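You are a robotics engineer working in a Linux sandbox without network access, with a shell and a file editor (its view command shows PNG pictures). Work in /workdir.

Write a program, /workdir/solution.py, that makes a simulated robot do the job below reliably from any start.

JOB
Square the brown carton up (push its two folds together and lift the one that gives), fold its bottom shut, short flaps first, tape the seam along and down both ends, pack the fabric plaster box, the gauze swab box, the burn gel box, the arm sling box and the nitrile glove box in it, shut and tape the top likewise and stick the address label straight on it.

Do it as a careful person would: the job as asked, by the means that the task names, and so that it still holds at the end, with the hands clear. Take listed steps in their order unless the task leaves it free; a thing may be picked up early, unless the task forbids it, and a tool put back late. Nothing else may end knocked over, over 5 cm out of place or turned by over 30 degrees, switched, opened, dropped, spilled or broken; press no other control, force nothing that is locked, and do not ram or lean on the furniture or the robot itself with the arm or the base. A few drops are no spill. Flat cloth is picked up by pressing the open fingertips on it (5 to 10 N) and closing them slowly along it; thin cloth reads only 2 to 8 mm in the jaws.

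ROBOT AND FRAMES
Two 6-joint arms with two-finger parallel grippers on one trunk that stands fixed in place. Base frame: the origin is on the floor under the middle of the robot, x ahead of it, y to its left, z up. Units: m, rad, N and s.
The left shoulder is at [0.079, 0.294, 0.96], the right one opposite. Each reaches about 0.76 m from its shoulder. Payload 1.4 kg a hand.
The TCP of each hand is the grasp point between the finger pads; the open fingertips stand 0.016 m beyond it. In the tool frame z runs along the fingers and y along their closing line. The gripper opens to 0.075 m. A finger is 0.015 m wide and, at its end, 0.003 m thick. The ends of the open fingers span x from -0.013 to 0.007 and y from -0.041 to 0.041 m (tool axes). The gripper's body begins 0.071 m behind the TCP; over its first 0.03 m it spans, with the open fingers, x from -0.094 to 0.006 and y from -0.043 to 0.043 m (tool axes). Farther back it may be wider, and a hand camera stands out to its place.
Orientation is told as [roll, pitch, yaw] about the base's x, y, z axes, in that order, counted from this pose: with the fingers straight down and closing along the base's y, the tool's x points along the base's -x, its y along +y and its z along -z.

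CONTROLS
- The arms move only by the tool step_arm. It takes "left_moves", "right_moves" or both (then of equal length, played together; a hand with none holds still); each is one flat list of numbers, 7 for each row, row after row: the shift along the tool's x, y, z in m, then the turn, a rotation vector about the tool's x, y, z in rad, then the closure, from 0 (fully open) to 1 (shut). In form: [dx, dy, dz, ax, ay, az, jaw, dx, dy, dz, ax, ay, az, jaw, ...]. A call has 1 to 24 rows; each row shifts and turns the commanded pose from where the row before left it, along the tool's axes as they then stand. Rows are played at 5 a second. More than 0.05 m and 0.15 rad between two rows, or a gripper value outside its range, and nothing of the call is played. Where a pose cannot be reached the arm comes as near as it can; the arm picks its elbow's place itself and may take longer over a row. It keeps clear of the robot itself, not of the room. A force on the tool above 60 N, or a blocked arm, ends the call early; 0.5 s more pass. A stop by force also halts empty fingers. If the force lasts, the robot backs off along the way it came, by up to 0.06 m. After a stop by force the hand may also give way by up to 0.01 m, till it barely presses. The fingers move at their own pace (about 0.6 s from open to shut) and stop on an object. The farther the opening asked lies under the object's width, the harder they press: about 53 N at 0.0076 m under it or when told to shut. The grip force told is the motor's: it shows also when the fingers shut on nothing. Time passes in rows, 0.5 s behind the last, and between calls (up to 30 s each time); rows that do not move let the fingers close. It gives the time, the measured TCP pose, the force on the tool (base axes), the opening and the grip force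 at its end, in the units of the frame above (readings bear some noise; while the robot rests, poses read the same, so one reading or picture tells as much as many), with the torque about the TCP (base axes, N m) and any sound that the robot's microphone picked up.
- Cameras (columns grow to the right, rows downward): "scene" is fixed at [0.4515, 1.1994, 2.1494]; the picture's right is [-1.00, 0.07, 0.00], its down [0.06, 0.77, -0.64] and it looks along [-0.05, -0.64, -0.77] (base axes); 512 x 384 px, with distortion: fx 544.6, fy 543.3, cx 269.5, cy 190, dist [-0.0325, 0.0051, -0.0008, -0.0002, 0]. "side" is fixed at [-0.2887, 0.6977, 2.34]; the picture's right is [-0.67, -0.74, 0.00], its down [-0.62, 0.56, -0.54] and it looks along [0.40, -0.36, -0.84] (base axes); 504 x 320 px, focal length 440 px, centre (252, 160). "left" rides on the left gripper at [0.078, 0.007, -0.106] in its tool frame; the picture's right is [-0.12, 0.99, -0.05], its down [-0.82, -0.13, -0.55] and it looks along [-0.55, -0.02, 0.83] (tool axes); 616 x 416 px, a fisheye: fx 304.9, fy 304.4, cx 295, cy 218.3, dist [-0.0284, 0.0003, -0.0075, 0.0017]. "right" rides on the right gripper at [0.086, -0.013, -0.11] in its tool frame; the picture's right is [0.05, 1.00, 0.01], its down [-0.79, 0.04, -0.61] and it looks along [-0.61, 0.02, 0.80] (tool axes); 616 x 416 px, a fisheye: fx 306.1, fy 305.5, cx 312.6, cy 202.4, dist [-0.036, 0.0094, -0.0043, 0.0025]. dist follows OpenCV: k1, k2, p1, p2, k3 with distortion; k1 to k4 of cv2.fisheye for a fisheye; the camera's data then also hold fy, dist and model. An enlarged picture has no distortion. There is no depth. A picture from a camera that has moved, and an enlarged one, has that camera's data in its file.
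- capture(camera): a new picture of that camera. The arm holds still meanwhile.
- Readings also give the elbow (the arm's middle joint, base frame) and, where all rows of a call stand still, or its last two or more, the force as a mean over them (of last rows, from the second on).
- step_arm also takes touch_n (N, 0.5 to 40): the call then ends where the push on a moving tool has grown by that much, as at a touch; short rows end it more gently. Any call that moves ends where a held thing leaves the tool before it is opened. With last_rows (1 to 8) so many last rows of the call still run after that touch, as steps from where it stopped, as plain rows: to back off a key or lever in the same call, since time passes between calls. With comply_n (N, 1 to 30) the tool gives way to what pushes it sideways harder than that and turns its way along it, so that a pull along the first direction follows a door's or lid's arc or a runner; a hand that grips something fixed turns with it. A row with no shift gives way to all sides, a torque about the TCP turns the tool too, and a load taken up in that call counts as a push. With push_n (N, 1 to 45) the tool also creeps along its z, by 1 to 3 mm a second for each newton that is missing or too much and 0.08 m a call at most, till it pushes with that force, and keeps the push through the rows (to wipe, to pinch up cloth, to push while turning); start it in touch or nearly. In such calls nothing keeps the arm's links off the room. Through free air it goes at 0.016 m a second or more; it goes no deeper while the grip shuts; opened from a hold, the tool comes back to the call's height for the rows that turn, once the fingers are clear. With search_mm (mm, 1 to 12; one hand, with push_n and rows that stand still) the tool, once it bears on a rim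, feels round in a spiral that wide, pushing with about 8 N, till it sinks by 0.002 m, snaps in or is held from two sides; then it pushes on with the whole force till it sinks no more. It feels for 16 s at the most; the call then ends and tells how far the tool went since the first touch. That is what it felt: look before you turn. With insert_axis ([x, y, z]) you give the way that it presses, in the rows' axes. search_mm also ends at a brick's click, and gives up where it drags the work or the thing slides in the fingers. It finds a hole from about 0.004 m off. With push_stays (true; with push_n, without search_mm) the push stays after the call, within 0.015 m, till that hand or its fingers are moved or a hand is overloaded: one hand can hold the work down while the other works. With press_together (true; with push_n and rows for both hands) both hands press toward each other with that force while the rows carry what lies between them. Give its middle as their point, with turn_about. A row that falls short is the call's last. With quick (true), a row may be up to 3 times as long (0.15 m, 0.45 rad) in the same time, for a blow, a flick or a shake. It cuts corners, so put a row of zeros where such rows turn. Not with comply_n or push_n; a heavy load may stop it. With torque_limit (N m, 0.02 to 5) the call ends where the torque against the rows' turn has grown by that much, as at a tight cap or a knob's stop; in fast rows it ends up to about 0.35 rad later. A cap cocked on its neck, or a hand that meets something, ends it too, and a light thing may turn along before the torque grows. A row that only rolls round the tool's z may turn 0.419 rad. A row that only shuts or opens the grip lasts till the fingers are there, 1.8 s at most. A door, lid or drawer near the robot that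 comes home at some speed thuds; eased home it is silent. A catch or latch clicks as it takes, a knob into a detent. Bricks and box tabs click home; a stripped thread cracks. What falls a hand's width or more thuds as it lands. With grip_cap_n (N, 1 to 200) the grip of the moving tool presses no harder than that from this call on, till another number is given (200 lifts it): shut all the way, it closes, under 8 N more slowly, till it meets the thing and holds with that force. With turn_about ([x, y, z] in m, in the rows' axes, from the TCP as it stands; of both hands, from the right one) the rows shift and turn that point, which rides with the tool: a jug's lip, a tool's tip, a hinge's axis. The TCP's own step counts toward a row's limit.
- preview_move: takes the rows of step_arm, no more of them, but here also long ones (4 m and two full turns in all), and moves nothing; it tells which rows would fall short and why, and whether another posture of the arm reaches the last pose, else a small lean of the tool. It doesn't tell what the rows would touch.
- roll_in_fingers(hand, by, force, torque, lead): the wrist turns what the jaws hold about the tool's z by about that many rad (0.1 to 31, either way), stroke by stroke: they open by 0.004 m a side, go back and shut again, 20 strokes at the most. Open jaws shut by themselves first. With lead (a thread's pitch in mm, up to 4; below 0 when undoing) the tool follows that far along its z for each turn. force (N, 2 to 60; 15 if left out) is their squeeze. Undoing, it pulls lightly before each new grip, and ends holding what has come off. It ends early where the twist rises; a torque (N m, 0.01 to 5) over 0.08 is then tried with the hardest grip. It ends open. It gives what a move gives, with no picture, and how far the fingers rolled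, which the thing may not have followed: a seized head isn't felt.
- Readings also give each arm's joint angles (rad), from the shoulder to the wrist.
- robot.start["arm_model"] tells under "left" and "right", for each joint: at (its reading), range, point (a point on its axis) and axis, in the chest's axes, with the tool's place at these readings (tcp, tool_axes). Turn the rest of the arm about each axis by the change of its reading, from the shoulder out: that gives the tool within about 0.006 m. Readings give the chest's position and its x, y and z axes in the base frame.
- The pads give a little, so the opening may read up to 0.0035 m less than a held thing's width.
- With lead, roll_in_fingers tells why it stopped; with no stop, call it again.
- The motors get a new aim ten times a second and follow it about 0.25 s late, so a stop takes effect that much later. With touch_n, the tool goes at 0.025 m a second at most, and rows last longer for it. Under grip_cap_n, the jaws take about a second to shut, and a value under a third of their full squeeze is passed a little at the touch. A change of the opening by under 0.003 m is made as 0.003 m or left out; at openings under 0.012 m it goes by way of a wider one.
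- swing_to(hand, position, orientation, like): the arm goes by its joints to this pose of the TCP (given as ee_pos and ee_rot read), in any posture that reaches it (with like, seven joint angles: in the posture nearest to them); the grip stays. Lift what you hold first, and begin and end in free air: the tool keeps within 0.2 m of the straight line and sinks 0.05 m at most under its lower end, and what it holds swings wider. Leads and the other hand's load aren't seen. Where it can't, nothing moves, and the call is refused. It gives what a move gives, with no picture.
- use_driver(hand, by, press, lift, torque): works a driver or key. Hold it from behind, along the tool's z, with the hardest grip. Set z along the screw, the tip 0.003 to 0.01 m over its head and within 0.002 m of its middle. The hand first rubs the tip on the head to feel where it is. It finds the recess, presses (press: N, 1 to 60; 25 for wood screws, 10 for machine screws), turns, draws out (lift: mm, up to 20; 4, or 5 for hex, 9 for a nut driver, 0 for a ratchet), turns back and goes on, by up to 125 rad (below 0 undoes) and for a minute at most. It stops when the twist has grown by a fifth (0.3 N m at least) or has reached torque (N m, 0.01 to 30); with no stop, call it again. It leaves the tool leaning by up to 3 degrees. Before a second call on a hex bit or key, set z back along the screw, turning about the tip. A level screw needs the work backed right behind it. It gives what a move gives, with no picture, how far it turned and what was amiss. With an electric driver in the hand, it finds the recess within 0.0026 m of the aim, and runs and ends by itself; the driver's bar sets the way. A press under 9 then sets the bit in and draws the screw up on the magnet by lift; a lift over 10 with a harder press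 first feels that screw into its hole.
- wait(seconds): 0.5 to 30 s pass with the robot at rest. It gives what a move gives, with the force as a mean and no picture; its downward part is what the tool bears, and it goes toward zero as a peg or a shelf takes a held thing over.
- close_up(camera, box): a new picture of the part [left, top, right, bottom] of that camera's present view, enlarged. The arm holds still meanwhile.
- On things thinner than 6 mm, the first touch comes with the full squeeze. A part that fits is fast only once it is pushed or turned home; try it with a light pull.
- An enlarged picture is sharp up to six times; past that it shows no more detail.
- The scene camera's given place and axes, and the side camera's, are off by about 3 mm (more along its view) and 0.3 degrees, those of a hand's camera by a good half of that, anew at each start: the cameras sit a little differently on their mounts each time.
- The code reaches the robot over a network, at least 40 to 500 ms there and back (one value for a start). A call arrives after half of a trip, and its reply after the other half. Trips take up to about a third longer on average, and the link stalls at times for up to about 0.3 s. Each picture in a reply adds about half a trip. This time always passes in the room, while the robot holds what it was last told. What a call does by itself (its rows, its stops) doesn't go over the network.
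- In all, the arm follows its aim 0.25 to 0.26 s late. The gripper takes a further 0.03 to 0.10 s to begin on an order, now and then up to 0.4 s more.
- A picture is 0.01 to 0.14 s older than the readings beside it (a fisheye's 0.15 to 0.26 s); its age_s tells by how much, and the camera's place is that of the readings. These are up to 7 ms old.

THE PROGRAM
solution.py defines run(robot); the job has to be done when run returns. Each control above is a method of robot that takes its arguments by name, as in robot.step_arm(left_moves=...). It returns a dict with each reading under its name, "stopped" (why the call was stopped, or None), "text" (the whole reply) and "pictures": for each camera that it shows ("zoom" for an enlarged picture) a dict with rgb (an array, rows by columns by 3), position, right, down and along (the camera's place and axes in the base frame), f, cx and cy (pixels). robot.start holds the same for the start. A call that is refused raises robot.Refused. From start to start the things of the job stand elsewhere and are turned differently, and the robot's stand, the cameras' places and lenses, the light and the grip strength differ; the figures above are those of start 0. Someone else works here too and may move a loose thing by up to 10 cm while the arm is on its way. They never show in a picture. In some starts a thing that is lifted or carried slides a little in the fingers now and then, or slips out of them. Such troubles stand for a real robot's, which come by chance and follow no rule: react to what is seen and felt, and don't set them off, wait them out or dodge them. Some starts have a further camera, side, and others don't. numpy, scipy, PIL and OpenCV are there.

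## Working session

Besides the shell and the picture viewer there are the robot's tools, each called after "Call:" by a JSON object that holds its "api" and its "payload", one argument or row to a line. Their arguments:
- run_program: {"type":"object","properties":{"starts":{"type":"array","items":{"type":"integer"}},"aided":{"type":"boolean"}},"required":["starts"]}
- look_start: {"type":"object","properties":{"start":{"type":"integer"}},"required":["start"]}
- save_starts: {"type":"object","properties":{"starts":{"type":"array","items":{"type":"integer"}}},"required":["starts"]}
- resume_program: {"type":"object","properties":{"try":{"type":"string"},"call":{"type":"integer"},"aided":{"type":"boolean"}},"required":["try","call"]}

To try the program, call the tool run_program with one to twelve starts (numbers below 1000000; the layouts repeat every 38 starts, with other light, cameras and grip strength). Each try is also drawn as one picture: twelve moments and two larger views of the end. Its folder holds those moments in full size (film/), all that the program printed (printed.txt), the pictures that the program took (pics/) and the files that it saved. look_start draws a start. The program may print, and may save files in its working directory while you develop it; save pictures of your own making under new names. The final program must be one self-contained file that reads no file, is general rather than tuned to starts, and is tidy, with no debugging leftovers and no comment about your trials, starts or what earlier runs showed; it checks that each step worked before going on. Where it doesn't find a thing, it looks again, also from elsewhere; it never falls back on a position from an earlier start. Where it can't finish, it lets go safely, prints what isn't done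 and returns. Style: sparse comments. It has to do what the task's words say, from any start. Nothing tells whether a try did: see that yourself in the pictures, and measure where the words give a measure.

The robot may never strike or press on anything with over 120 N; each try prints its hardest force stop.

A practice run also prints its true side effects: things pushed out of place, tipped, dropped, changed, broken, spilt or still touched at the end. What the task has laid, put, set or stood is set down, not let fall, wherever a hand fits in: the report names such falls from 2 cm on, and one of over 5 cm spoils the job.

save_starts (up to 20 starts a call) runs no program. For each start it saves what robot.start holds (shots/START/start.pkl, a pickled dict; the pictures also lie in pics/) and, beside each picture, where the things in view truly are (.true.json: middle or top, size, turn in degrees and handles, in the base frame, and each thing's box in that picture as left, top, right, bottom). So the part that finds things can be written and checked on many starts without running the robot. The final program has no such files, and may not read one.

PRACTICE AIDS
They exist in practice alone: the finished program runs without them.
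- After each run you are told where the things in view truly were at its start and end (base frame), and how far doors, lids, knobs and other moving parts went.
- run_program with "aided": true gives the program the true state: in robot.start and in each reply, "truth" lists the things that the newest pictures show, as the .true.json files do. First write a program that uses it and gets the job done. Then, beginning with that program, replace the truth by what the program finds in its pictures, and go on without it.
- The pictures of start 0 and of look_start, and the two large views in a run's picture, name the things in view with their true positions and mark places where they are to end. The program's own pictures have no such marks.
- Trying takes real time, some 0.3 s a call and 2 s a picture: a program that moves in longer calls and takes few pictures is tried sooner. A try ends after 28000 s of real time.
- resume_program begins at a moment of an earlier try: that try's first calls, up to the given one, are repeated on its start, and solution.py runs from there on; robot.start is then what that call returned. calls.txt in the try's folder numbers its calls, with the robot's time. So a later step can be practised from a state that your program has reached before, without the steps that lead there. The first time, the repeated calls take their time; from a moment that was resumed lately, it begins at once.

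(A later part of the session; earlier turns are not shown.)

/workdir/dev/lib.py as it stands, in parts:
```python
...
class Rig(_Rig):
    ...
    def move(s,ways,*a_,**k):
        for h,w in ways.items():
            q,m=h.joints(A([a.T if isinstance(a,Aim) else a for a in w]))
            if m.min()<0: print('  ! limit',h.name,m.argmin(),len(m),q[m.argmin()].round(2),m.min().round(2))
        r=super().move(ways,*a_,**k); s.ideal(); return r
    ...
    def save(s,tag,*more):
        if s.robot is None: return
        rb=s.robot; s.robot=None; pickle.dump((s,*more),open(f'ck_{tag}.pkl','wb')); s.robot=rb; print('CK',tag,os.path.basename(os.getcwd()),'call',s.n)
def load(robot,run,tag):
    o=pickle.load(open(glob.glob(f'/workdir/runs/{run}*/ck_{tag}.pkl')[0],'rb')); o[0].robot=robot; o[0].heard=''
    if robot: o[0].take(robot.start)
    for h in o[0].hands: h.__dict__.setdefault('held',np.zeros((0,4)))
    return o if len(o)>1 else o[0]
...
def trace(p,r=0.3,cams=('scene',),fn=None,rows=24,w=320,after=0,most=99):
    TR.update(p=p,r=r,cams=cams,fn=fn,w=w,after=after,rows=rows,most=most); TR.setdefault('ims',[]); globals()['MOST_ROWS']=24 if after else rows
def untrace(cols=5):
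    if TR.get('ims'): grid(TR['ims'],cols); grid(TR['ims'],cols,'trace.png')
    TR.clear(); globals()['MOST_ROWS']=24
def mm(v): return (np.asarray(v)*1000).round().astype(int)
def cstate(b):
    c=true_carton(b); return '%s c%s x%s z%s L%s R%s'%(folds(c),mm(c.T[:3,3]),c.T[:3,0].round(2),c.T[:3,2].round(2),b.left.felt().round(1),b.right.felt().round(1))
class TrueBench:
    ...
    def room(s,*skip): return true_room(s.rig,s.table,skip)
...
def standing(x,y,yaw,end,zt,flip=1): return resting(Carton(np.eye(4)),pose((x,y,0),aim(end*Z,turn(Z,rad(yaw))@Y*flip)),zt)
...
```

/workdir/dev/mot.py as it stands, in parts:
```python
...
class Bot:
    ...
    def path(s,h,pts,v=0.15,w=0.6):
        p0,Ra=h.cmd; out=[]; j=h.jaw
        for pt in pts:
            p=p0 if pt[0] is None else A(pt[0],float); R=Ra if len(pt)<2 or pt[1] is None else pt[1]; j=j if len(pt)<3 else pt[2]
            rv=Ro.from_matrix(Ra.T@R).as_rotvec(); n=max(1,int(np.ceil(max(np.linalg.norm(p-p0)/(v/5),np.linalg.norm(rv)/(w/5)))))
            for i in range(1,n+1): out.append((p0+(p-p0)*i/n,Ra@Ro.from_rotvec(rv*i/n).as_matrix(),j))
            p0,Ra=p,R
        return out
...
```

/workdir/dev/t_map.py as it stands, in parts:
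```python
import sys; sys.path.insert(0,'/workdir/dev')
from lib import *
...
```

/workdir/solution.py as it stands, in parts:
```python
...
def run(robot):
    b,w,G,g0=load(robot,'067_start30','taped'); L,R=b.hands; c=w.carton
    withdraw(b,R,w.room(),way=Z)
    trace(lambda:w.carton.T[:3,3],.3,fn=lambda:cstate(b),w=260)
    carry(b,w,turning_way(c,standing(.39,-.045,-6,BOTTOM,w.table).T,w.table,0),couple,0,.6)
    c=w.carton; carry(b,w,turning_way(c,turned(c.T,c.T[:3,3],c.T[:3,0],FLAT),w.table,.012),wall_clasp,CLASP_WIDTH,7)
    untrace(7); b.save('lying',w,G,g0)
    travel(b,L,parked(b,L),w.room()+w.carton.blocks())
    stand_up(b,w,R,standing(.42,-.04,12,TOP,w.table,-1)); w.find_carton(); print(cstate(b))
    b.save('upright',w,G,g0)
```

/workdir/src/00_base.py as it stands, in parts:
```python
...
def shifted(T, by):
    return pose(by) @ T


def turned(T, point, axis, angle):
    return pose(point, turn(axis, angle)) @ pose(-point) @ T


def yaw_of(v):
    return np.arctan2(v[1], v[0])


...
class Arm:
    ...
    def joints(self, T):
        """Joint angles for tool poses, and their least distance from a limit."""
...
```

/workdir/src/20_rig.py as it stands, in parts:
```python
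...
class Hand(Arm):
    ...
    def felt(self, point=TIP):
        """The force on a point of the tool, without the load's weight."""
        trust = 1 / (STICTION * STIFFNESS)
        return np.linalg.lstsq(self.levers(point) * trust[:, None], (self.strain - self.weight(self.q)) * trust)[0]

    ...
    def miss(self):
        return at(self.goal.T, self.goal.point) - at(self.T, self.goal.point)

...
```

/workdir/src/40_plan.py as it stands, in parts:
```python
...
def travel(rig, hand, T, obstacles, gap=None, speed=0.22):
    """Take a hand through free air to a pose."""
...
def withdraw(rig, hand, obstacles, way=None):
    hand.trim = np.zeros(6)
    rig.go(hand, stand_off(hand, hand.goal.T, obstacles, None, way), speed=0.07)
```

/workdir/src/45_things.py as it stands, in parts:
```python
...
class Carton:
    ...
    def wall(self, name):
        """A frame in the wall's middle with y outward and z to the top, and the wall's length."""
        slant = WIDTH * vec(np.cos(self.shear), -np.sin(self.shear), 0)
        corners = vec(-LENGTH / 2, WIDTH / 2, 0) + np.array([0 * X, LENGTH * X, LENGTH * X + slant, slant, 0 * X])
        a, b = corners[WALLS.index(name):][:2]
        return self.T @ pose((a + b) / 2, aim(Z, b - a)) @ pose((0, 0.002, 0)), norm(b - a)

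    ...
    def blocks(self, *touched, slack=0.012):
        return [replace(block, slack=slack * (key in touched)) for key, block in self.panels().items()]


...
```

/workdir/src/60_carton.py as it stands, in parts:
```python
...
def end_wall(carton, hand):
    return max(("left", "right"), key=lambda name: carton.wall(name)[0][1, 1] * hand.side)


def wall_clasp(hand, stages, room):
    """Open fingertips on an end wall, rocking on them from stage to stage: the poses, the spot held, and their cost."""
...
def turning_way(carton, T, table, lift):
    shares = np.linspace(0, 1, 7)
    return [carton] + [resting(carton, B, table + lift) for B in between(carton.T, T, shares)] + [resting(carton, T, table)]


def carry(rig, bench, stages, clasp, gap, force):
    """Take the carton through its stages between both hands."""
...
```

View /workdir/runs/069_start30/trace.png

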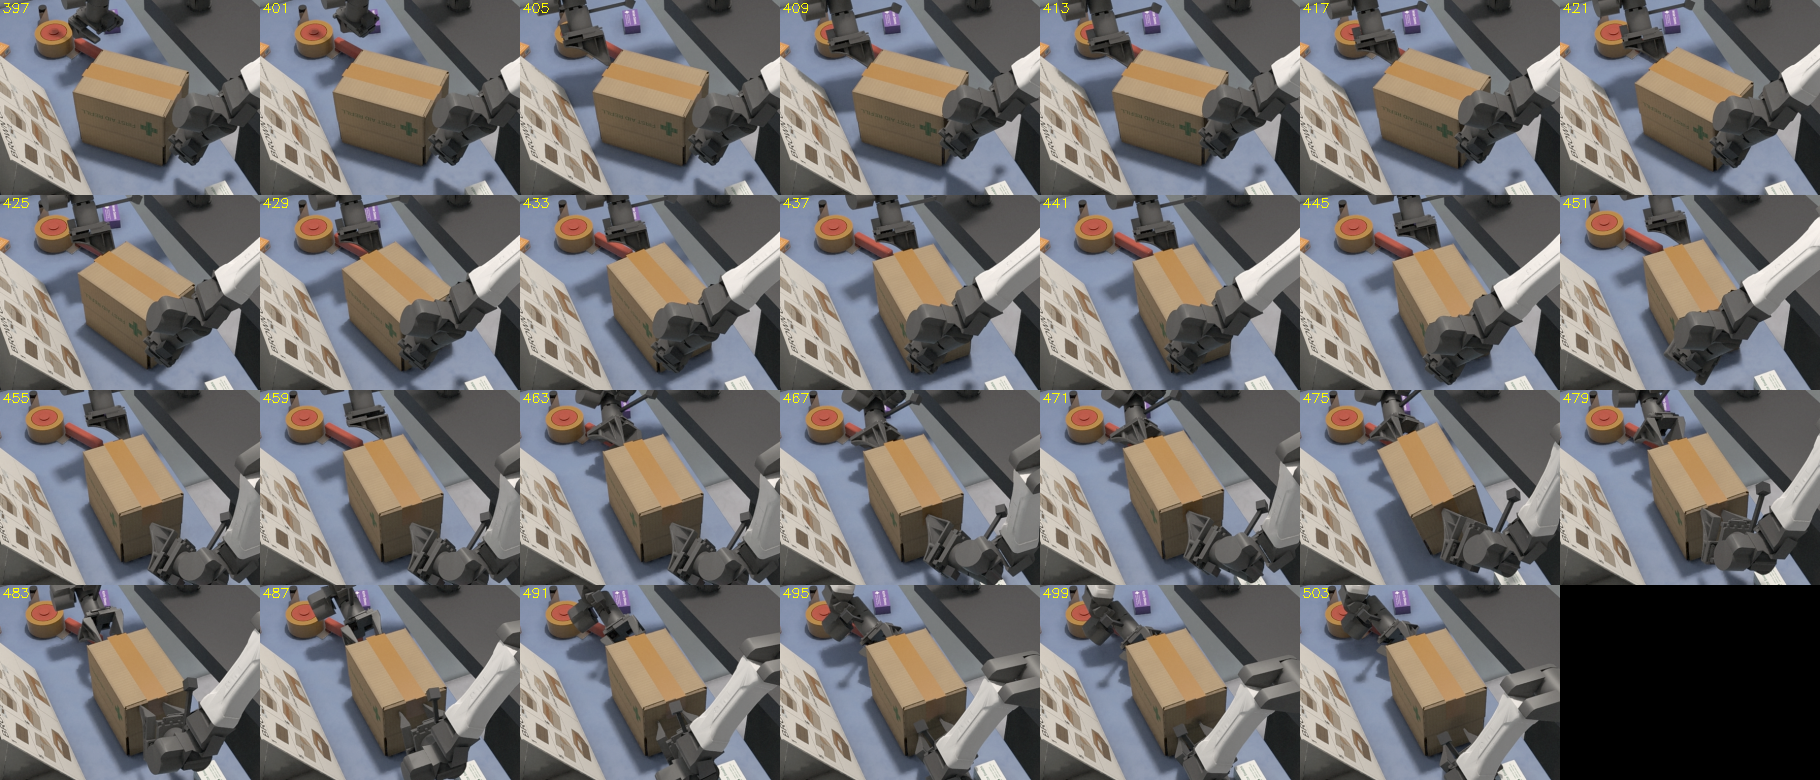

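```bash
cd /workdir && cat > dev/t.py <<'E'
import sys; sys.path.insert(0,'/workdir/dev')
from lib import *
b,w,G,g0=load(None,'067_start30','taped'); L,R=b.hands
c=replace(w.carton,T=standing(.386,-.045,-6,BOTTOM,w.table).T)
st=turning_way(c,turned(c.T,c.T[:3,3],c.T[:3,0],FLAT),w.table,.012)
for h in b.hands:
    way,spot,cost=wall_clasp(h,st,w.room())
    print(h.name,cost)
    for T,s in zip(way,st):
        n=-s.wall(end_wall(st[0],h))[0][:3,1]
        print((T[:3,:3].T@n).round(2),h.joints(T)[0].round(2),mm(T[:3,3]))
E
python3 dev/t.py; sed -n 465,482p runs/069_start30/calls.txt | cut -c1-200
```

```text
left 6.112619993318461
[0.48 0.   0.88] [-0.12  0.65  2.42 -0.96  1.08 -1.56] [393  88 875]
[0.48 0.   0.88] [-0.12  0.59  2.43 -0.91  1.08 -1.56] [393  88 887]
[ 0.48 -0.    0.88] [-0.12  0.47  2.34 -0.45  1.08 -1.56] [394  88 904]
[0.48 0.   0.88] [-0.12  0.45  2.21 -0.04  1.09 -1.56] [396  88 912]
[ 0.48 -0.    0.88] [-0.12  0.51  2.07  0.3   1.09 -1.57] [398  88 909]
[0.48 0.   0.88] [-0.12  0.63  1.92  0.59  1.09 -1.57] [400  87 895]
[0.48 0.   0.88] [-0.12  0.78  1.77  0.85  1.1  -1.56] [402  87 872]
[ 0.48 -0.    0.88] [-0.11  0.97  1.6   1.1   1.1  -1.56] [404  87 841]
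[ 0.48 -0.    0.88] [-0.11  1.01  1.59  1.07  1.1  -1.56] [404  87 829]
right 8.037315707443867
[ 0.33 -0.    0.94] [-0.15  0.6   2.58 -0.88 -1.25  1.54] [ 368 -173  874]
[ 0.33 -0.    0.94] [-0.15  0.54  2.58 -0.82 -1.25  1.54] [ 368 -173  886]
[ 0.33 -0.    0.94] [-0.15  0.41  2.5  -0.33 -1.24  1.52] [ 369 -173  903]
[0.33 0.   0.94] [-0.15  0.4   2.39  0.06 -1.23  1.5 ] [ 370 -173  910]
[0.33 0.   0.94] [-0.15  0.46  2.28  0.38 -1.22  1.5 ] [ 372 -173  907]
[0.33 0.   0.94] [-0.14  0.57  2.18  0.63 -1.21  1.51] [ 373 -173  893]
[0.33 0.   0.94] [-0.14  0.72  2.07  0.84 -1.2   1.52] [ 375 -173  870]
[ 0.48 -0.    0.88] [-0.12  0.86  1.87  1.11 -1.04  1.57] [ 378 -174  842]
[0.48 0.   0.88] [-0.12  0.89  1.86  1.08 -1.04  1.57] [ 378 -174  830]
465 507.5 s close_up
466 507.6 s close_up
467 510.1 s step_arm
468 510.1 s close_up
469 510.2 s close_up
470 510.4 s close_up
471 511.2 s step_arm
472 511.3 s close_up
473 511.4 s close_up
474 511.5 s close_up
475 513.1 s step_arm
476 513.2 s close_up
477 513.3 s close_up
478 513.4 s close_up
479 514.9 s step_arm
480 515.0 s close_up
481 515.1 s close_up
482 515.2 s close_up
```

```bash
cd /workdir && cat > solution.py <<'E'
import sys; sys.path.insert(0,'/workdir/dev')
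from lib import *
def run(robot):
    b,w,G,g0=load(robot,'069_start30','lying'); L,R=b.hands; c=w.carton
    trace(lambda:w.carton.T[:3,3],.25,fn=lambda:cstate(b)[29:]+' %s %s'%(mm(L.miss),mm(R.miss)),w=260,rows=5,after=512)
    c=w.carton; carry(b,w,turning_way(c,turned(c.T,c.T[:3,3],c.T[:3,0],FLAT),w.table,.012),wall_clasp,CLASP_WIDTH,7)
    untrace(7); b.save('lying',w,G,g0)
E
```

```text
(no output)
```

Call:
{"api": "resume_program", "payload": {
  "try": "069_start30",
  "call": 508,
  "aided": true
}}

```text
start 30: the program ran to its end; ended at 558 s after 49 calls; force stops 0; side effects: rc gun is still touched; picture: runs/070_start30/film.png
truly, at the start (base frame, m): brown carton middle [0.361, -0.005, 0.746], turned -88.0 degrees; fabric plaster box middle [0.604, -0.515, 0.756], turned -148.0 degrees; brown carton inside top [0.317, -0.007, 0.823], turned -88.0 degrees; gauze swab box middle [0.336, 0.217, 0.762], turned -99.0 degrees; burn gel box middle [0.359, 0.325, 0.758], turned -162.0 degrees; arm sling box middle [0.453, 0.254, 0.758], turned -43.0 degrees; nitrile glove box middle [0.254, -0.473, 0.759], turned 69.0 degrees; address label middle [0.66, 0.171, 0.819], turned -98.0 degrees; red tape gun middle [0.393, -0.344, 0.773], turned -47.0 degrees; brown carton right bottom flap middle [0.282, -0.192, 0.748], turned to -0.0 degrees (shut 90.0, open 0.0); brown carton right wall middle [0.367, -0.19, 0.748], turned to 2.0 degrees (shut 90.0, open 0.0); brown carton back bottom flap middle [0.277, -0.157, 0.754], turned to 0.0 degrees (shut 90.0, open 0.0); brown carton back wall middle [0.366, -0.155, 0.754], turned to 178.0 degrees (shut 90.0, open 0.0); brown carton back top flap middle [0.455, -0.152, 0.754],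 turned to 0.0 degrees (shut 90.0, open 0.0)
truly, at the end (base frame, m): brown carton middle [0.379, -0.042, 0.87], turned 85.0 degrees; fabric plaster box middle [0.604, -0.515, 0.756], turned -148.0 degrees; brown carton inside top [0.303, -0.036, 0.915], turned 85.0 degrees; gauze swab box middle [0.334, 0.222, 0.762], turned -98.0 degrees; burn gel box middle [0.359, 0.325, 0.758], turned -162.0 degrees; arm sling box middle [0.453, 0.254, 0.758], turned -43.0 degrees; nitrile glove box middle [0.254, -0.473, 0.759], turned 69.0 degrees; address label middle [0.66, 0.171, 0.819], turned -98.0 degrees; brown carton left wall middle [0.294, -0.145, 0.87], turned to 88.5 degrees (shut 90.0, open 0.0); brown carton left top flap middle [0.294, -0.145, 0.785], turned to 0.1 degrees (shut 90.0, open 0.0); brown carton right wall middle [0.312, 0.078, 0.87], turned to 88.5 degrees (shut 90.0, open 0.0); brown carton right top flap middle [0.312, 0.078, 0.785], turned to -0.0 degrees (shut 90.0, open 0.0); brown carton left bottom flap middle [0.298, -0.107, 0.917], turned to 89.9 degrees (shut 90.0, open 0.0); brown carton right bottom flap middle [0.308, 0.04, 0.917], turned to 89.9 degrees (shut 90.0, open 0.0); brown carton front top flap middle [0.378, -0.042, 0.781], turned to 1.1 degrees (shut 90.0, open 0.0); brown carton front bottom flap middle [0.341, -0.039, 0.921], turned to 90.2 degrees (shut 90.0, open 0.0)
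truly, parts that move: brown carton right bottom flap turns from 90 (shut) to 0 (open) degrees: -0 at the start, -0 to 90 on the way, 89.9 at the end; brown carton right wall turns from 90 (shut) to 0 (open) degrees: 2 at the start, 2 to 88.5 on the way, 88.5 at the end; brown carton back bottom flap turns from 90 (shut) to 0 (open) degrees: 0 at the start, 0 to 90.3 on the way, 90.2 at the end; brown carton back wall turns from 90 (shut) to 0 (open) degrees: 178 at the start, 91.5 to 178 on the way, 91.5 at the end; brown carton back top flap turns from 90 (shut) to 0 (open) degrees: 0 at the start, 0 to 1.5 on the way, 1.5 at the end; brown carton left top flap turns from 90 (shut) to 0 (open) degrees: 0 at the start, 0 to 0.1 on the way, 0.1 at the end; brown carton left wall turns from 90 (shut) to 0 (open) degrees: 88.5 at the start, 88.5 to 88.5 on the way, 88.5 at the end; brown carton left bottom flap turns from 90 (shut) to 0 (open) degrees: 90 at the start, 89.9 to 90 on the way, 89.9 at the end
512  c[377 -44 870] x[ 0.09  1.   -0.  ] z[-0. -0. -1.] L[2.  3.6 1. ] R[-0.8 -6.9 -0.1] [ 5 28  2] [  2 -26   1]
516  c[376 -44 882] x[0.1 1.  0. ] z[-0.01  0.   -1.  ] L[ 1.2  4.2 -0.7] R[-1.8 -7.4 -1.5] [  3   3 -10] [  5  -1 -11]
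520  c[382 -46 891] x[ 0.13  0.99 -0.04] z[-0.27 -0.   -0.96] L[2.4 3.2 0.2] R[-4.6 -9.3 -2.7] [ -1   3 -15] [  3   0 -14]
524  c[382 -46 897] x[ 0.12  0.99 -0.05] z[-0.5   0.02 -0.87] L[ 2.7  2.7 -0.5] R[-1.4 -7.4 -0.5] [-2  4 -3] [ 1  0 -5]
528  c[302 -36 870] x[ 0.09  1.   -0.  ] z[-0. -0. -1.] L[ 2.8  2.5 -0.5] R[-2.  -7.7 -0.2] [-1  4  6] [2 0 4]
532  c[302 -36 870] x[0.09 1.   0.  ] z[ 0.  0. -1.] L[ 2.1  3.  -1.2] R[-2.8 -8.3  0.4] [ 0  4 16] [ 1  0 15]
536  c[302 -36 870] x[0.09 1.   0.  ] z[ 0.  0. -1.] L[ 0.5  4.  -1. ] R[-3.1 -8.5  1.1] [ 1  4 25] [ 1  0 22]
540  c[302 -36 870] x[ 0.08  1.   -0.  ] z[-0. -0. -1.] L[ 1.   4.  -1.2] R[-1.1 -7.5  0.7] [ 0  4 29] [ 0  0 26]
544  c[303 -36 870] x[ 0.08  1.   -0.  ] z[-0. -0. -1.] L[ 0.8  4.8 -0.9] R[ 0.1 -6.4 -0.2] [ 0  3 14] [-2  0  9]
548  c[303 -36 870] x[ 0.08  1.   -0.  ] z[-0. -0. -1.] L[-0.1 -0.1 -0.6] R[-0.7 -2.6  1. ] [-3  2  3] [-1  0  2]
552  c[303 -36 870] x[ 0.08  1.   -0.  ] z[-0. -0. -1.] L[-0.  -0.7  0. ] R[-0.4 -0.8  0.8] [ -4 -23   0] [ 2 25 -2]
CK lying 070_start30 call 557
```

```bash
cd /workdir && cat > solution.py <<'E'
import sys; sys.path.insert(0,'/workdir/dev')
from lib import *
def run(robot):
    b,w,G,g0=load(robot,'067_start30','taped'); L,R=b.hands; c=w.carton
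    withdraw(b,R,w.room(),way=Z)
    carry(b,w,turning_way(c,standing(.39,-.045,-6,BOTTOM,w.table).T,w.table,0),couple,0,.6)
    b.save('swiv',w,G,g0)
    c=w.carton; st=turning_way(c,turned(c.T,c.T[:3,3],c.T[:3,0],FLAT),w.table,.012)
    P={h:wall_clasp(h,st,w.room())[0][0] for h in b.hands}; out={h:c.T[:3,0]*h.side for h in b.hands}
    for h in b.hands: travel(b,h,shifted(P[h],.025*out[h]),w.room()+c.blocks(),CLASP_WIDTH)
    def mv(f,off,dz,gap,lean=0,sp=.04):
        b.move({h:[Aim(shifted(turned(P[h],at(P[h],(.007,0,.016)),P[h][:3,1],lean),off*out[h]+dz*Z),gap,-f*out[h])] for h in b.hands},sp)
        return 'L%s R%s'%(L.felt().round(1),R.felt().round(1))
    for gap,lean in((.055,0),(.055,.25),(0,0),(0,.25)):
        mv(0,.02,.015,gap,lean); print(gap,lean,'free',mv(0,.02,-.01,gap,lean)); mv(0,.02,.015,gap,lean); mv(0,0,.015,gap,lean)
        print('  press',mv(12,0,.015,gap,lean))
        for dz in(0,-.015): print('  down',mv(12,0,dz,gap,lean),mm(L.miss),mm(R.miss))
        mv(0,0,-.015,gap,lean); mv(0,.02,-.015,gap,lean)
    print(cstate(b))
E
```

```text
(no output)
```

Call:
{"api": "resume_program", "payload": {
  "try": "067_start30",
  "call": 395,
  "aided": true
}}

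```text
start 30: the program ran to its end; ended at 556 s after 58 calls; force stops 0; side effects: none; picture: runs/071_start30/film.png
truly, at the start (base frame, m): brown carton middle [0.361, -0.005, 0.746], turned -88.0 degrees; fabric plaster box middle [0.604, -0.515, 0.756], turned -148.0 degrees; brown carton inside top [0.317, -0.007, 0.823], turned -88.0 degrees; gauze swab box middle [0.336, 0.217, 0.762], turned -99.0 degrees; burn gel box middle [0.359, 0.325, 0.758], turned -162.0 degrees; arm sling box middle [0.453, 0.254, 0.758], turned -43.0 degrees; nitrile glove box middle [0.254, -0.473, 0.759], turned 69.0 degrees; address label middle [0.66, 0.171, 0.819], turned -98.0 degrees; red tape gun middle [0.393, -0.344, 0.773], turned -47.0 degrees; brown carton right bottom flap middle [0.282, -0.192, 0.748], turned to -0.0 degrees (shut 90.0, open 0.0); brown carton right wall middle [0.367, -0.19, 0.748], turned to 2.0 degrees (shut 90.0, open 0.0); brown carton back bottom flap middle [0.277, -0.157, 0.754], turned to 0.0 degrees (shut 90.0, open 0.0); brown carton back wall middle [0.366, -0.155, 0.754], turned to 178.0 degrees (shut 90.0, open 0.0); brown carton back top flap middle [0.455, -0.152, 0.754], turned to 0.0 degrees (shut 90.0, open 0.0)
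truly, at the end (base frame, m): brown carton middle [0.466, -0.053, 0.87], turned 84.0 degrees; fabric plaster box middle [0.604, -0.515, 0.756], turned -148.0 degrees; brown carton inside top [0.39, -0.046, 0.915], turned 84.0 degrees; gauze swab box middle [0.334, 0.222, 0.762], turned -98.0 degrees; burn gel box middle [0.359, 0.325, 0.758], turned -162.0 degrees; arm sling box middle [0.453, 0.254, 0.758], turned -43.0 degrees; nitrile glove box middle [0.254, -0.473, 0.759], turned 69.0 degrees; address label middle [0.66, 0.171, 0.819], turned -98.0 degrees; brown carton right wall middle [0.401, 0.067, 0.87], turned to 88.5 degrees (shut 90.0, open 0.0); brown carton left wall middle [0.379, -0.155, 0.87], turned to 88.5 degrees (shut 90.0, open 0.0); brown carton left top flap middle [0.379, -0.155, 0.785], turned to 0.0 degrees (shut 90.0, open 0.0); brown carton right top flap middle [0.401, 0.067, 0.785], turned to -0.0 degrees (shut 90.0, open 0.0); brown carton right bottom flap middle [0.397, 0.029, 0.917], turned to 89.9 degrees (shut 90.0, open 0.0); brown carton left bottom flap middle [0.384, -0.117, 0.917], turned to 89.9 degrees (shut 90.0, open 0.0); brown carton back wall middle [0.314, -0.035, 0.87], turned to 91.5 degrees (shut 90.0, open 0.0); brown carton back bottom flap middle [0.352, -0.038, 0.921], turned to 90.2 degrees (shut 90.0, open 0.0)
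truly, parts that move: brown carton right bottom flap turns from 90 (shut) to 0 (open) degrees: -0 at the start, -0 to 90 on the way, 89.9 at the end; brown carton right wall turns from 90 (shut) to 0 (open) degrees: 2 at the start, 2 to 88.5 on the way, 88.5 at the end; brown carton back bottom flap turns from 90 (shut) to 0 (open) degrees: 0 at the start, 0 to 90.3 on the way, 90.2 at the end; brown carton back wall turns from 90 (shut) to 0 (open) degrees: 178 at the start, 91.5 to 178 on the way, 91.5 at the end; brown carton back top flap turns from 90 (shut) to 0 (open) degrees: 0 at the start, 0 to 1.5 on the way, 1.5 at the end; brown carton left top flap turns from 90 (shut) to 0 (open) degrees: 0 at the start, 0 to 0 on the way, 0 at the end; brown carton left wall turns from 90 (shut) to 0 (open) degrees: 88.5 at the start, 88.5 to 88.5 on the way, 88.5 at the end; brown carton left bottom flap turns from 90 (shut) to 0 (open) degrees: 90 at the start, 89.9 to 90 on the way, 89.9 at the end
CK swiv 071_start30 call 411
0.055 0 free L[ 0.1 -1.3 -0.2] R[-1.9 -2.2 -1.3]
  press L[2.9 8.1 0.7] R[ -0.6 -11.3   0.5]
  down L[2.2 9.6 3.2] R[ -0.5 -11.7   4.6] [  2   4 -13] [  3  -1 -14]
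  down L[ 1.8 11.   6.6] R[ -0.8 -12.2   5.6] [  3   4 -25] [  5  -1 -15]
0.055 0.25 free L[ 0.2 -1.2  0.2] R[63.8 23.4 15.7]
  press L[3.4 7.9 3.9] R[  3.9 -10.1   5.7]
  down L[2.2 8.7 4.5] R[ -0.  -11.6   1.4] [  2   4 -12] [ 1  0 -7]
  down L[2.5 8.1 7.1] R[ -0.1 -11.3   2.4] [  3   4 -17] [ 2  0 -9]
0 0 free L[ 0.5 -1.   0.2] R[ 5.5 -0.4  4.8]
  press L[2.7 8.5 0.6] R[ 3.5 -8.8  3.8]
  down L[1.9 9.6 2.7] R[  2.4 -10.1   7.5] [  0   4 -13] [  0   0 -14]
  down L[ 1.4 10.6  5.6] R[  2.6 -10.6   9.5] [  1   5 -25] [  1   0 -17]
0 0.25 free L[ 1.9 -1.1  2.6] R[82.4 31.2 29.5]
  press L[2.  9.1 1.6] R[  1.1 -11.3   1.1]
  down L[2.8 8.4 6.7] R[ 4.2 -8.9  9.9] [  3   3 -13] [ 0  0 -8]
  down L[1.8 9.  6.9] R[ 4.  -8.5 10.6] [  4   3 -21] [  1  -1 -10]
sh=88 bb=90 fb=90 lb=89 rb=89 c[390 -46 870] x[0.1 1.  0. ] z[-0.  0. -1.] L[-1.5  1.1 -2.2] R[99.8 38.2 44.9]
```

```bash
cd /workdir && cat > solution.py <<'E'
import sys; sys.path.insert(0,'/workdir/dev')
from lib import *
def run(robot):
    b,w,G,g0=load(robot,'071_start30','swiv'); L,R=b.hands; c=w.carton
    print(mm(w.gun[:3,3]),np.degrees(yaw_of(w.gun[:3,0])),b.T['red tape gun'])
    trace(lambda:w.carton.T[:3,3],.3,fn=lambda:cstate(b)[29:],w=300,after=414)
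    c=w.carton; carry(b,w,turning_way(c,turned(c.T,c.T[:3,3],c.T[:3,0],FLAT),w.table,0),wall_clasp,CLASP_WIDTH,13)
    untrace(5); b.save('lying',w,G,g0)
E
```

```text
(no output)
```

Call:
{"api": "resume_program", "payload": {
  "try": "071_start30",
  "call": 411,
  "aided": true
}}

```text
start 30: the program ran to its end; ended at 524 s after 52 calls; force stops 0; side effects: the hand isn't clear of rc swabs; picture: runs/072_start30/film.png
truly, at the start (base frame, m): brown carton middle [0.361, -0.005, 0.746], turned -88.0 degrees; fabric plaster box middle [0.604, -0.515, 0.756], turned -148.0 degrees; brown carton inside top [0.317, -0.007, 0.823], turned -88.0 degrees; gauze swab box middle [0.336, 0.217, 0.762], turned -99.0 degrees; burn gel box middle [0.359, 0.325, 0.758], turned -162.0 degrees; arm sling box middle [0.453, 0.254, 0.758], turned -43.0 degrees; nitrile glove box middle [0.254, -0.473, 0.759], turned 69.0 degrees; address label middle [0.66, 0.171, 0.819], turned -98.0 degrees; red tape gun middle [0.393, -0.344, 0.773], turned -47.0 degrees; brown carton right bottom flap middle [0.282, -0.192, 0.748], turned to -0.0 degrees (shut 90.0, open 0.0); brown carton right wall middle [0.367, -0.19, 0.748], turned to 2.0 degrees (shut 90.0, open 0.0); brown carton back bottom flap middle [0.277, -0.157, 0.754], turned to 0.0 degrees (shut 90.0, open 0.0); brown carton back wall middle [0.366, -0.155, 0.754], turned to 178.0 degrees (shut 90.0, open 0.0); brown carton back top flap middle [0.455, -0.152, 0.754], turned to 0.0 degrees (shut 90.0, open 0.0)
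truly, at the end (base frame, m): brown carton middle [0.403, -0.044, 0.87], turned 88.0 degrees; fabric plaster box middle [0.604, -0.515, 0.756], turned -148.0 degrees; brown carton inside top [0.326, -0.041, 0.915], turned 88.0 degrees; gauze swab box middle [0.334, 0.222, 0.762], turned -98.0 degrees; burn gel box middle [0.359, 0.325, 0.758], turned -162.0 degrees; arm sling box middle [0.453, 0.254, 0.758], turned -43.0 degrees; nitrile glove box middle [0.254, -0.473, 0.759], turned 69.0 degrees; address label middle [0.66, 0.171, 0.819], turned -98.0 degrees; brown carton left wall middle [0.322, -0.151, 0.87], turned to 88.5 degrees (shut 90.0, open 0.0); brown carton left top flap middle [0.322, -0.151, 0.785], turned to -0.0 degrees (shut 90.0, open 0.0); brown carton right wall middle [0.33, 0.073, 0.87], turned to 88.5 degrees (shut 90.0, open 0.0); brown carton right top flap middle [0.33, 0.072, 0.785], turned to 0.0 degrees (shut 90.0, open 0.0); brown carton left bottom flap middle [0.324, -0.113, 0.917], turned to 89.9 degrees (shut 90.0, open 0.0); brown carton right bottom flap middle [0.328, 0.034, 0.917], turned to 89.9 degrees (shut 90.0, open 0.0); brown carton front top flap middle [0.403, -0.044, 0.781], turned to 0.2 degrees (shut 90.0, open 0.0); brown carton front bottom flap middle [0.365, -0.043, 0.921], turned to 90.2 degrees (shut 90.0, open 0.0)
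truly, parts that move: brown carton right bottom flap turns from 90 (shut) to 0 (open) degrees: -0 at the start, -0 to 90 on the way, 89.9 at the end; brown carton right wall turns from 90 (shut) to 0 (open) degrees: 2 at the start, 2 to 88.5 on the way, 88.5 at the end; brown carton back bottom flap turns from 90 (shut) to 0 (open) degrees: 0 at the start, 0 to 90.3 on the way, 90.2 at the end; brown carton back wall turns from 90 (shut) to 0 (open) degrees: 178 at the start, 91.5 to 178 on the way, 91.5 at the end; brown carton back top flap turns from 90 (shut) to 0 (open) degrees: 0 at the start, 0 to 1.5 on the way, 1.5 at the end; brown carton left top flap turns from 90 (shut) to 0 (open) degrees: 0 at the start, 0 to 0 on the way, -0 at the end; brown carton left wall turns from 90 (shut) to 0 (open) degrees: 88.5 at the start, 88.5 to 88.5 on the way, 88.5 at the end; brown carton left bottom flap turns from 90 (shut) to 0 (open) degrees: 90 at the start, 89.9 to 90 on the way, 89.9 at the end
[ 413 -440  775] -66.91831180523293 {'name': 'red tape gun', 'centre': [0.412, -0.441, 0.773], 'size': [0.307, 0.125, 0.058], 'yaw': -68.0, 'tilt': 0, 'foot_top_z': [0.744, 0.802], 'handles': [[0.361, -0.36, 0.773]]}
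414  c[383 -45 870] x[0.1 1.  0. ] z[-0.  0. -1.] L[ 1.  -1.7  0.6] R[-0.4 -1.   0.8]
418  c[383 -45 870] x[0.1 1.  0. ] z[ 0. -0. -1.] L[ 1.  -1.7  0.6] R[-2.6 -1.7 -1.3]
422  c[382 -45 870] x[0.1  0.99 0.  ] z[-0.  0. -1.] L[3.2 9.1 1.2] R[ -0.4 -12.2   0.8]
426  c[382 -45 870] x[0.1  0.99 0.  ] z[-0.  0. -1.] L[3.3 9.  1.2] R[ -0.8 -12.4   0.4]
430  c[383 -46 887] x[ 0.11  0.99 -0.01] z[-0.26  0.02 -0.96] L[ 2.6  9.2 -0.5] R[ -3.7 -13.8  -1.3]
434  c[320 -38 870] x[0.1 1.  0. ] z[-0.  0. -1.] L[ 3.   8.7 -0.6] R[ -4.6 -14.6  -0.6]
438  c[320 -38 870] x[ 0.09  1.   -0.  ] z[-0. -0. -1.] L[ 1.3  9.7 -1.4] R[ -3.8 -14.    0.3]
442  c[322 -39 870] x[ 0.07  1.   -0.  ] z[ 0. -0. -1.] L[ 1.8  9.2 -1.5] R[ -3.8 -14.    0.7]
446  c[324 -40 871] x[ 0.06  1.   -0.01] z[ 0.   -0.01 -1.  ] L[ 1.6  9.2 -1.6] R[ -1.5 -13.7   0.9]
450  c[326 -41 871] x[ 0.04  1.   -0.01] z[-0.   -0.01 -1.  ] L[-0.  10.4 -0.8] R[ -1.7 -13.5   1.1]
454  c[326 -41 871] x[ 0.04  1.   -0.01] z[-0.   -0.01 -1.  ] L[ 0.4 10.1 -1.2] R[ -1.7 -13.5   1. ]
458  c[326 -41 870] x[0.04 1.   0.  ] z[-0.  0. -1.] L[-0.3 -0.6  0.4] R[-0.6 -0.5  1. ]
CK lying 072_start30 call 463
```

```bash
cd /workdir && cat > solution.py <<'E'
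import sys; sys.path.insert(0,'/workdir/dev')
from lib import *
def run(robot):
    b,w,G,g0=load(robot,'071_start30','swiv'); L,R=b.hands; c=w.carton
    st=turning_way(c,turned(c.T,c.T[:3,3],c.T[:3,0],FLAT),w.table,.012)
    P={h:wall_clasp(h,st,w.room())[0][0] for h in b.hands}; out={h:c.T[:3,0]*h.side for h in b.hands}
    for h in b.hands: travel(b,h,shifted(P[h],.025*out[h]),w.room()+c.blocks(),CLASP_WIDTH)
    def mv(f,off,dz,gap,roll=0,sp=.04):
        b.move({h:[Aim(shifted(turned(P[h],c.T[:3,3],c.T[:3,0],roll),off*out[h]+dz*Z),gap,-f*out[h])] for h in b.hands},sp)
        return 'L%s R%s'%(L.felt().round(1),R.felt().round(1))
    for gap,lean in((.055,.5),(.055,1.0)):
        mv(0,.02,.015,gap,lean); print(gap,lean,'free',mv(0,.02,-.01,gap,lean)); mv(0,.02,.015,gap,lean); mv(0,0,.015,gap,lean)
        print('  press',mv(12,0,.015,gap,lean))
        for dz in(0,-.015): print('  down',mv(12,0,dz,gap,lean),mm(L.miss),mm(R.miss))
        mv(0,0,-.015,gap,lean); mv(0,.02,-.015,gap,lean)
    print(cstate(b))
E
```

```text
(no output)
```

Call:
{"api": "resume_program", "payload": {
  "try": "071_start30",
  "call": 411,
  "aided": true
}}

```text
start 30: the program ran to its end; ended at 530 s after 24 calls; force stops 0; side effects: none; picture: runs/073_start30/film.png
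truly, at the start (base frame, m): brown carton middle [0.361, -0.005, 0.746], turned -88.0 degrees; fabric plaster box middle [0.604, -0.515, 0.756], turned -148.0 degrees; brown carton inside top [0.317, -0.007, 0.823], turned -88.0 degrees; gauze swab box middle [0.336, 0.217, 0.762], turned -99.0 degrees; burn gel box middle [0.359, 0.325, 0.758], turned -162.0 degrees; arm sling box middle [0.453, 0.254, 0.758], turned -43.0 degrees; nitrile glove box middle [0.254, -0.473, 0.759], turned 69.0 degrees; address label middle [0.66, 0.171, 0.819], turned -98.0 degrees; red tape gun middle [0.393, -0.344, 0.773], turned -47.0 degrees; brown carton right bottom flap middle [0.282, -0.192, 0.748], turned to -0.0 degrees (shut 90.0, open 0.0); brown carton right wall middle [0.367, -0.19, 0.748], turned to 2.0 degrees (shut 90.0, open 0.0); brown carton back bottom flap middle [0.277, -0.157, 0.754], turned to 0.0 degrees (shut 90.0, open 0.0); brown carton back wall middle [0.366, -0.155, 0.754], turned to 178.0 degrees (shut 90.0, open 0.0); brown carton back top flap middle [0.455, -0.152, 0.754], turned to 0.0 degrees (shut 90.0, open 0.0)
truly, at the end (base frame, m): brown carton middle [0.459, -0.052, 0.87], turned 85.0 degrees; fabric plaster box middle [0.604, -0.515, 0.756], turned -148.0 degrees; brown carton inside top [0.382, -0.045, 0.915], turned 85.0 degrees; gauze swab box middle [0.334, 0.222, 0.762], turned -98.0 degrees; burn gel box middle [0.359, 0.325, 0.758], turned -162.0 degrees; arm sling box middle [0.453, 0.254, 0.758], turned -43.0 degrees; nitrile glove box middle [0.254, -0.473, 0.759], turned 69.0 degrees; address label middle [0.66, 0.171, 0.819], turned -98.0 degrees; brown carton left wall middle [0.373, -0.155, 0.87], turned to 88.5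 degrees (shut 90.0, open 0.0); brown carton right wall middle [0.392, 0.068, 0.87], turned to 88.5 degrees (shut 90.0, open 0.0); brown carton left top flap middle [0.373, -0.155, 0.785], turned to 0.0 degrees (shut 90.0, open 0.0); brown carton right top flap middle [0.392, 0.068, 0.785], turned to -0.0 degrees (shut 90.0, open 0.0); brown carton left bottom flap middle [0.377, -0.117, 0.917], turned to 89.9 degrees (shut 90.0, open 0.0); brown carton right bottom flap middle [0.388, 0.03, 0.917], turned to 89.9 degrees (shut 90.0, open 0.0); brown carton front bottom flap middle [0.421, -0.048, 0.921], turned to 90.2 degrees (shut 90.0, open 0.0); brown carton back bottom flap middle [0.344, -0.038, 0.921], turned to 90.2 degrees (shut 90.0, open 0.0)
truly, parts that move: brown carton right bottom flap turns from 90 (shut) to 0 (open) degrees: -0 at the start, -0 to 90 on the way, 89.9 at the end; brown carton right wall turns from 90 (shut) to 0 (open) degrees: 2 at the start, 2 to 88.5 on the way, 88.5 at the end; brown carton back bottom flap turns from 90 (shut) to 0 (open) degrees: 0 at the start, 0 to 90.2 on the way, 90.2 at the end; brown carton back wall turns from 90 (shut) to 0 (open) degrees: 178 at the start, 91.5 to 178 on the way, 91.5 at the end; brown carton back top flap turns from 90 (shut) to 0 (open) degrees: 0 at the start, 0 to 0 on the way, 0 at the end; brown carton left wall turns from 90 (shut) to 0 (open) degrees: 88.5 at the start, 88.5 to 88.5 on the way, 88.5 at the end; brown carton left bottom flap turns from 90 (shut) to 0 (open) degrees: 90 at the start, 89.9 to 90 on the way, 89.9 at the end; brown carton left top flap turns from 90 (shut) to 0 (open) degrees: 0 at the start, 0 to 0 on the way, 0 at the end
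0.055 0.5 free L[-0.5 -1.2 -0.5] R[-1.8 -2.1 -0.1]
  press L[ 2.7  8.  -0.4] R[ -3.5 -13.3  -1.1]
  down L[ 2.6  8.  -0.5] R[ -5.7 -14.6   0.7] [2 4 1] [  6  -1 -16]
  down L[ 2.5  8.4 -0.5] R[ -4.8 -14.    3.2] [3 4 1] [  7  -1 -27]
0.055 1.0 free L[ 0.6 -1.5 -0.2] R[-0.7 -1.5  0.4]
  press L[ 2.5  8.2 -1.3] R[ -2.1 -12.    0.2]
  down L[ 3.5  7.5 -1.3] R[ -3.9 -13.2   0.5] [2 4 2] [ 6 -1  1]
  down L[ 3.   8.  -1.3] R[ -5.8 -14.4   0.8] [3 3 3] [ 6 -1  1]
sh=88 bb=90 fb=90 lb=89 rb=89 c[382 -45 870] x[ 0.08  1.   -0.  ] z[-0. -0. -1.] L[ 0.2 -0.3 -0.4] R[-2.6 -2.4  0.8]
```

View /workdir/runs/072_start30/trace.png

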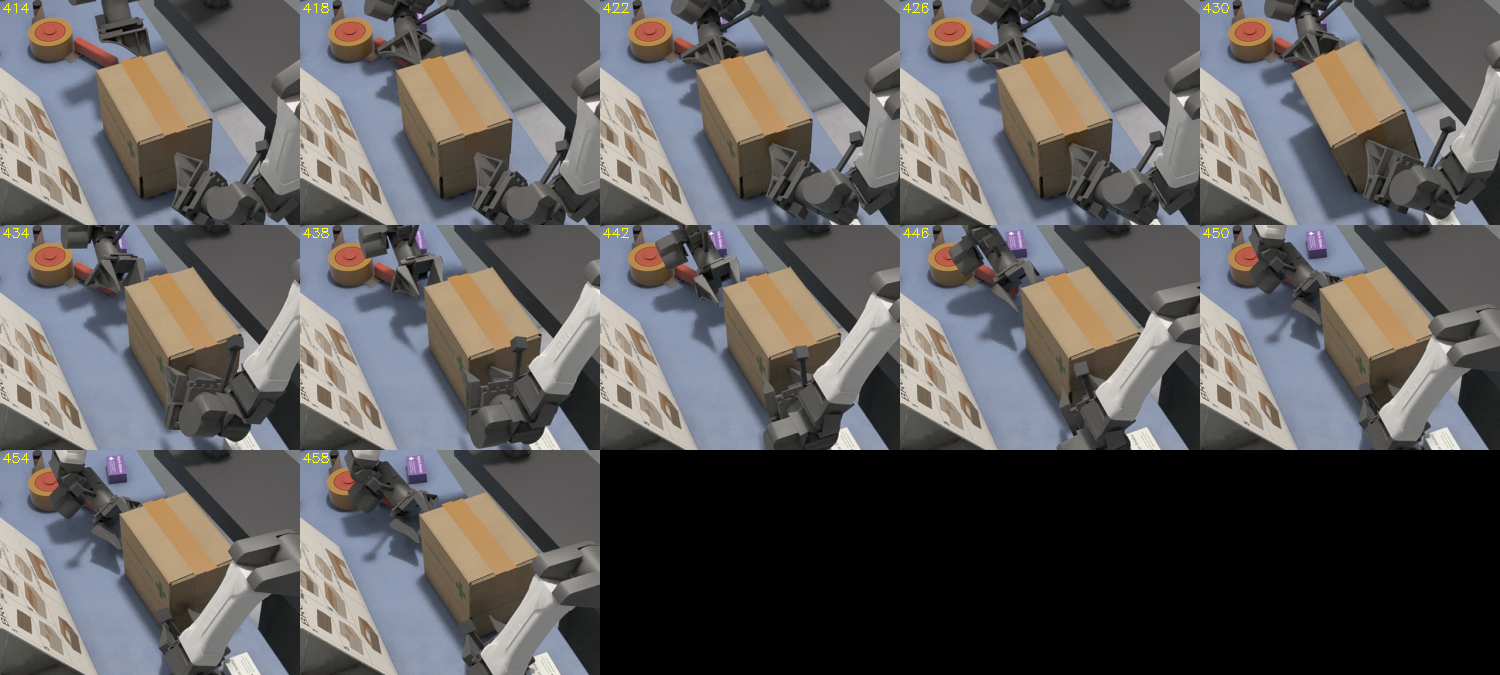

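```bash
cd /workdir && cat > solution.py <<'E'
import sys; sys.path.insert(0,'/workdir/dev')
from lib import *
def run(robot):
    b,w,G,g0=load(robot,'071_start30','swiv'); L,R=b.hands; c=w.carton
    st=turning_way(c,turned(c.T,c.T[:3,3],c.T[:3,0],FLAT),w.table,.012)
    P={h:wall_clasp(h,st,w.room())[0][0] for h in b.hands}; out={h:c.T[:3,0]*h.side for h in b.hands}
    P[R]=turned(P[R],at(P[R],(.007,0,.016)),P[R][:3,1],-.167)
    for h in b.hands: travel(b,h,shifted(P[h],.025*out[h]),w.room()+c.blocks(),CLASP_WIDTH)
    def mv(f,off,dz,gap,roll,lean,lx,sp=.05):
        def T(h):
            p=at(P[h],(.007,0,.016)); B=turned(P[h],p,P[h][:3,1],.5-lean); B=turned(B,p,np.cross(B[:3,1],out[h]),lx*h.side)
            return shifted(turned(B,p,c.T[:3,0],roll),(off+abs(lx)*gap/2)*out[h]+dz*Z)
        b.move({h:[Aim(T(h),gap,-f*out[h])] for h in b.hands},sp)
    for a in((.055,0,.5,0),(.055,0,.5,.12),(.055,0,.5,-.12),(.055,.25,.5,0),(.055,.5,.5,0),(.055,1,.5,0),(.055,1,.5,.06),(.055,1,.5,-.06),(.055,1,.3,0),(.055,1.5,.5,0),(0,1.5,.5,0),(0,1,.5,0),(0,1,.5,.3),(0,1,.3,0),(0,.5,.5,0),(0,0,.5,0),(0,0,.5,.3),(0,0,.75,0)):
        mv(0,.015,.01,*a); mv(0,0,.01,*a); mv(10,0,.01,*a); mv(10,0,-.008,*a)
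        print(a,[(int(h.miss[2]*1000),(h.T[:3,:3].T@-c.wall(end_wall(c,h))[0][:3,1]).round(2).tolist()) for h in b.hands])
        mv(0,0,-.008,*a); mv(0,.015,-.008,*a)
    print(cstate(b))
E
dev/dry | grep -c limit
```

```text
6
```

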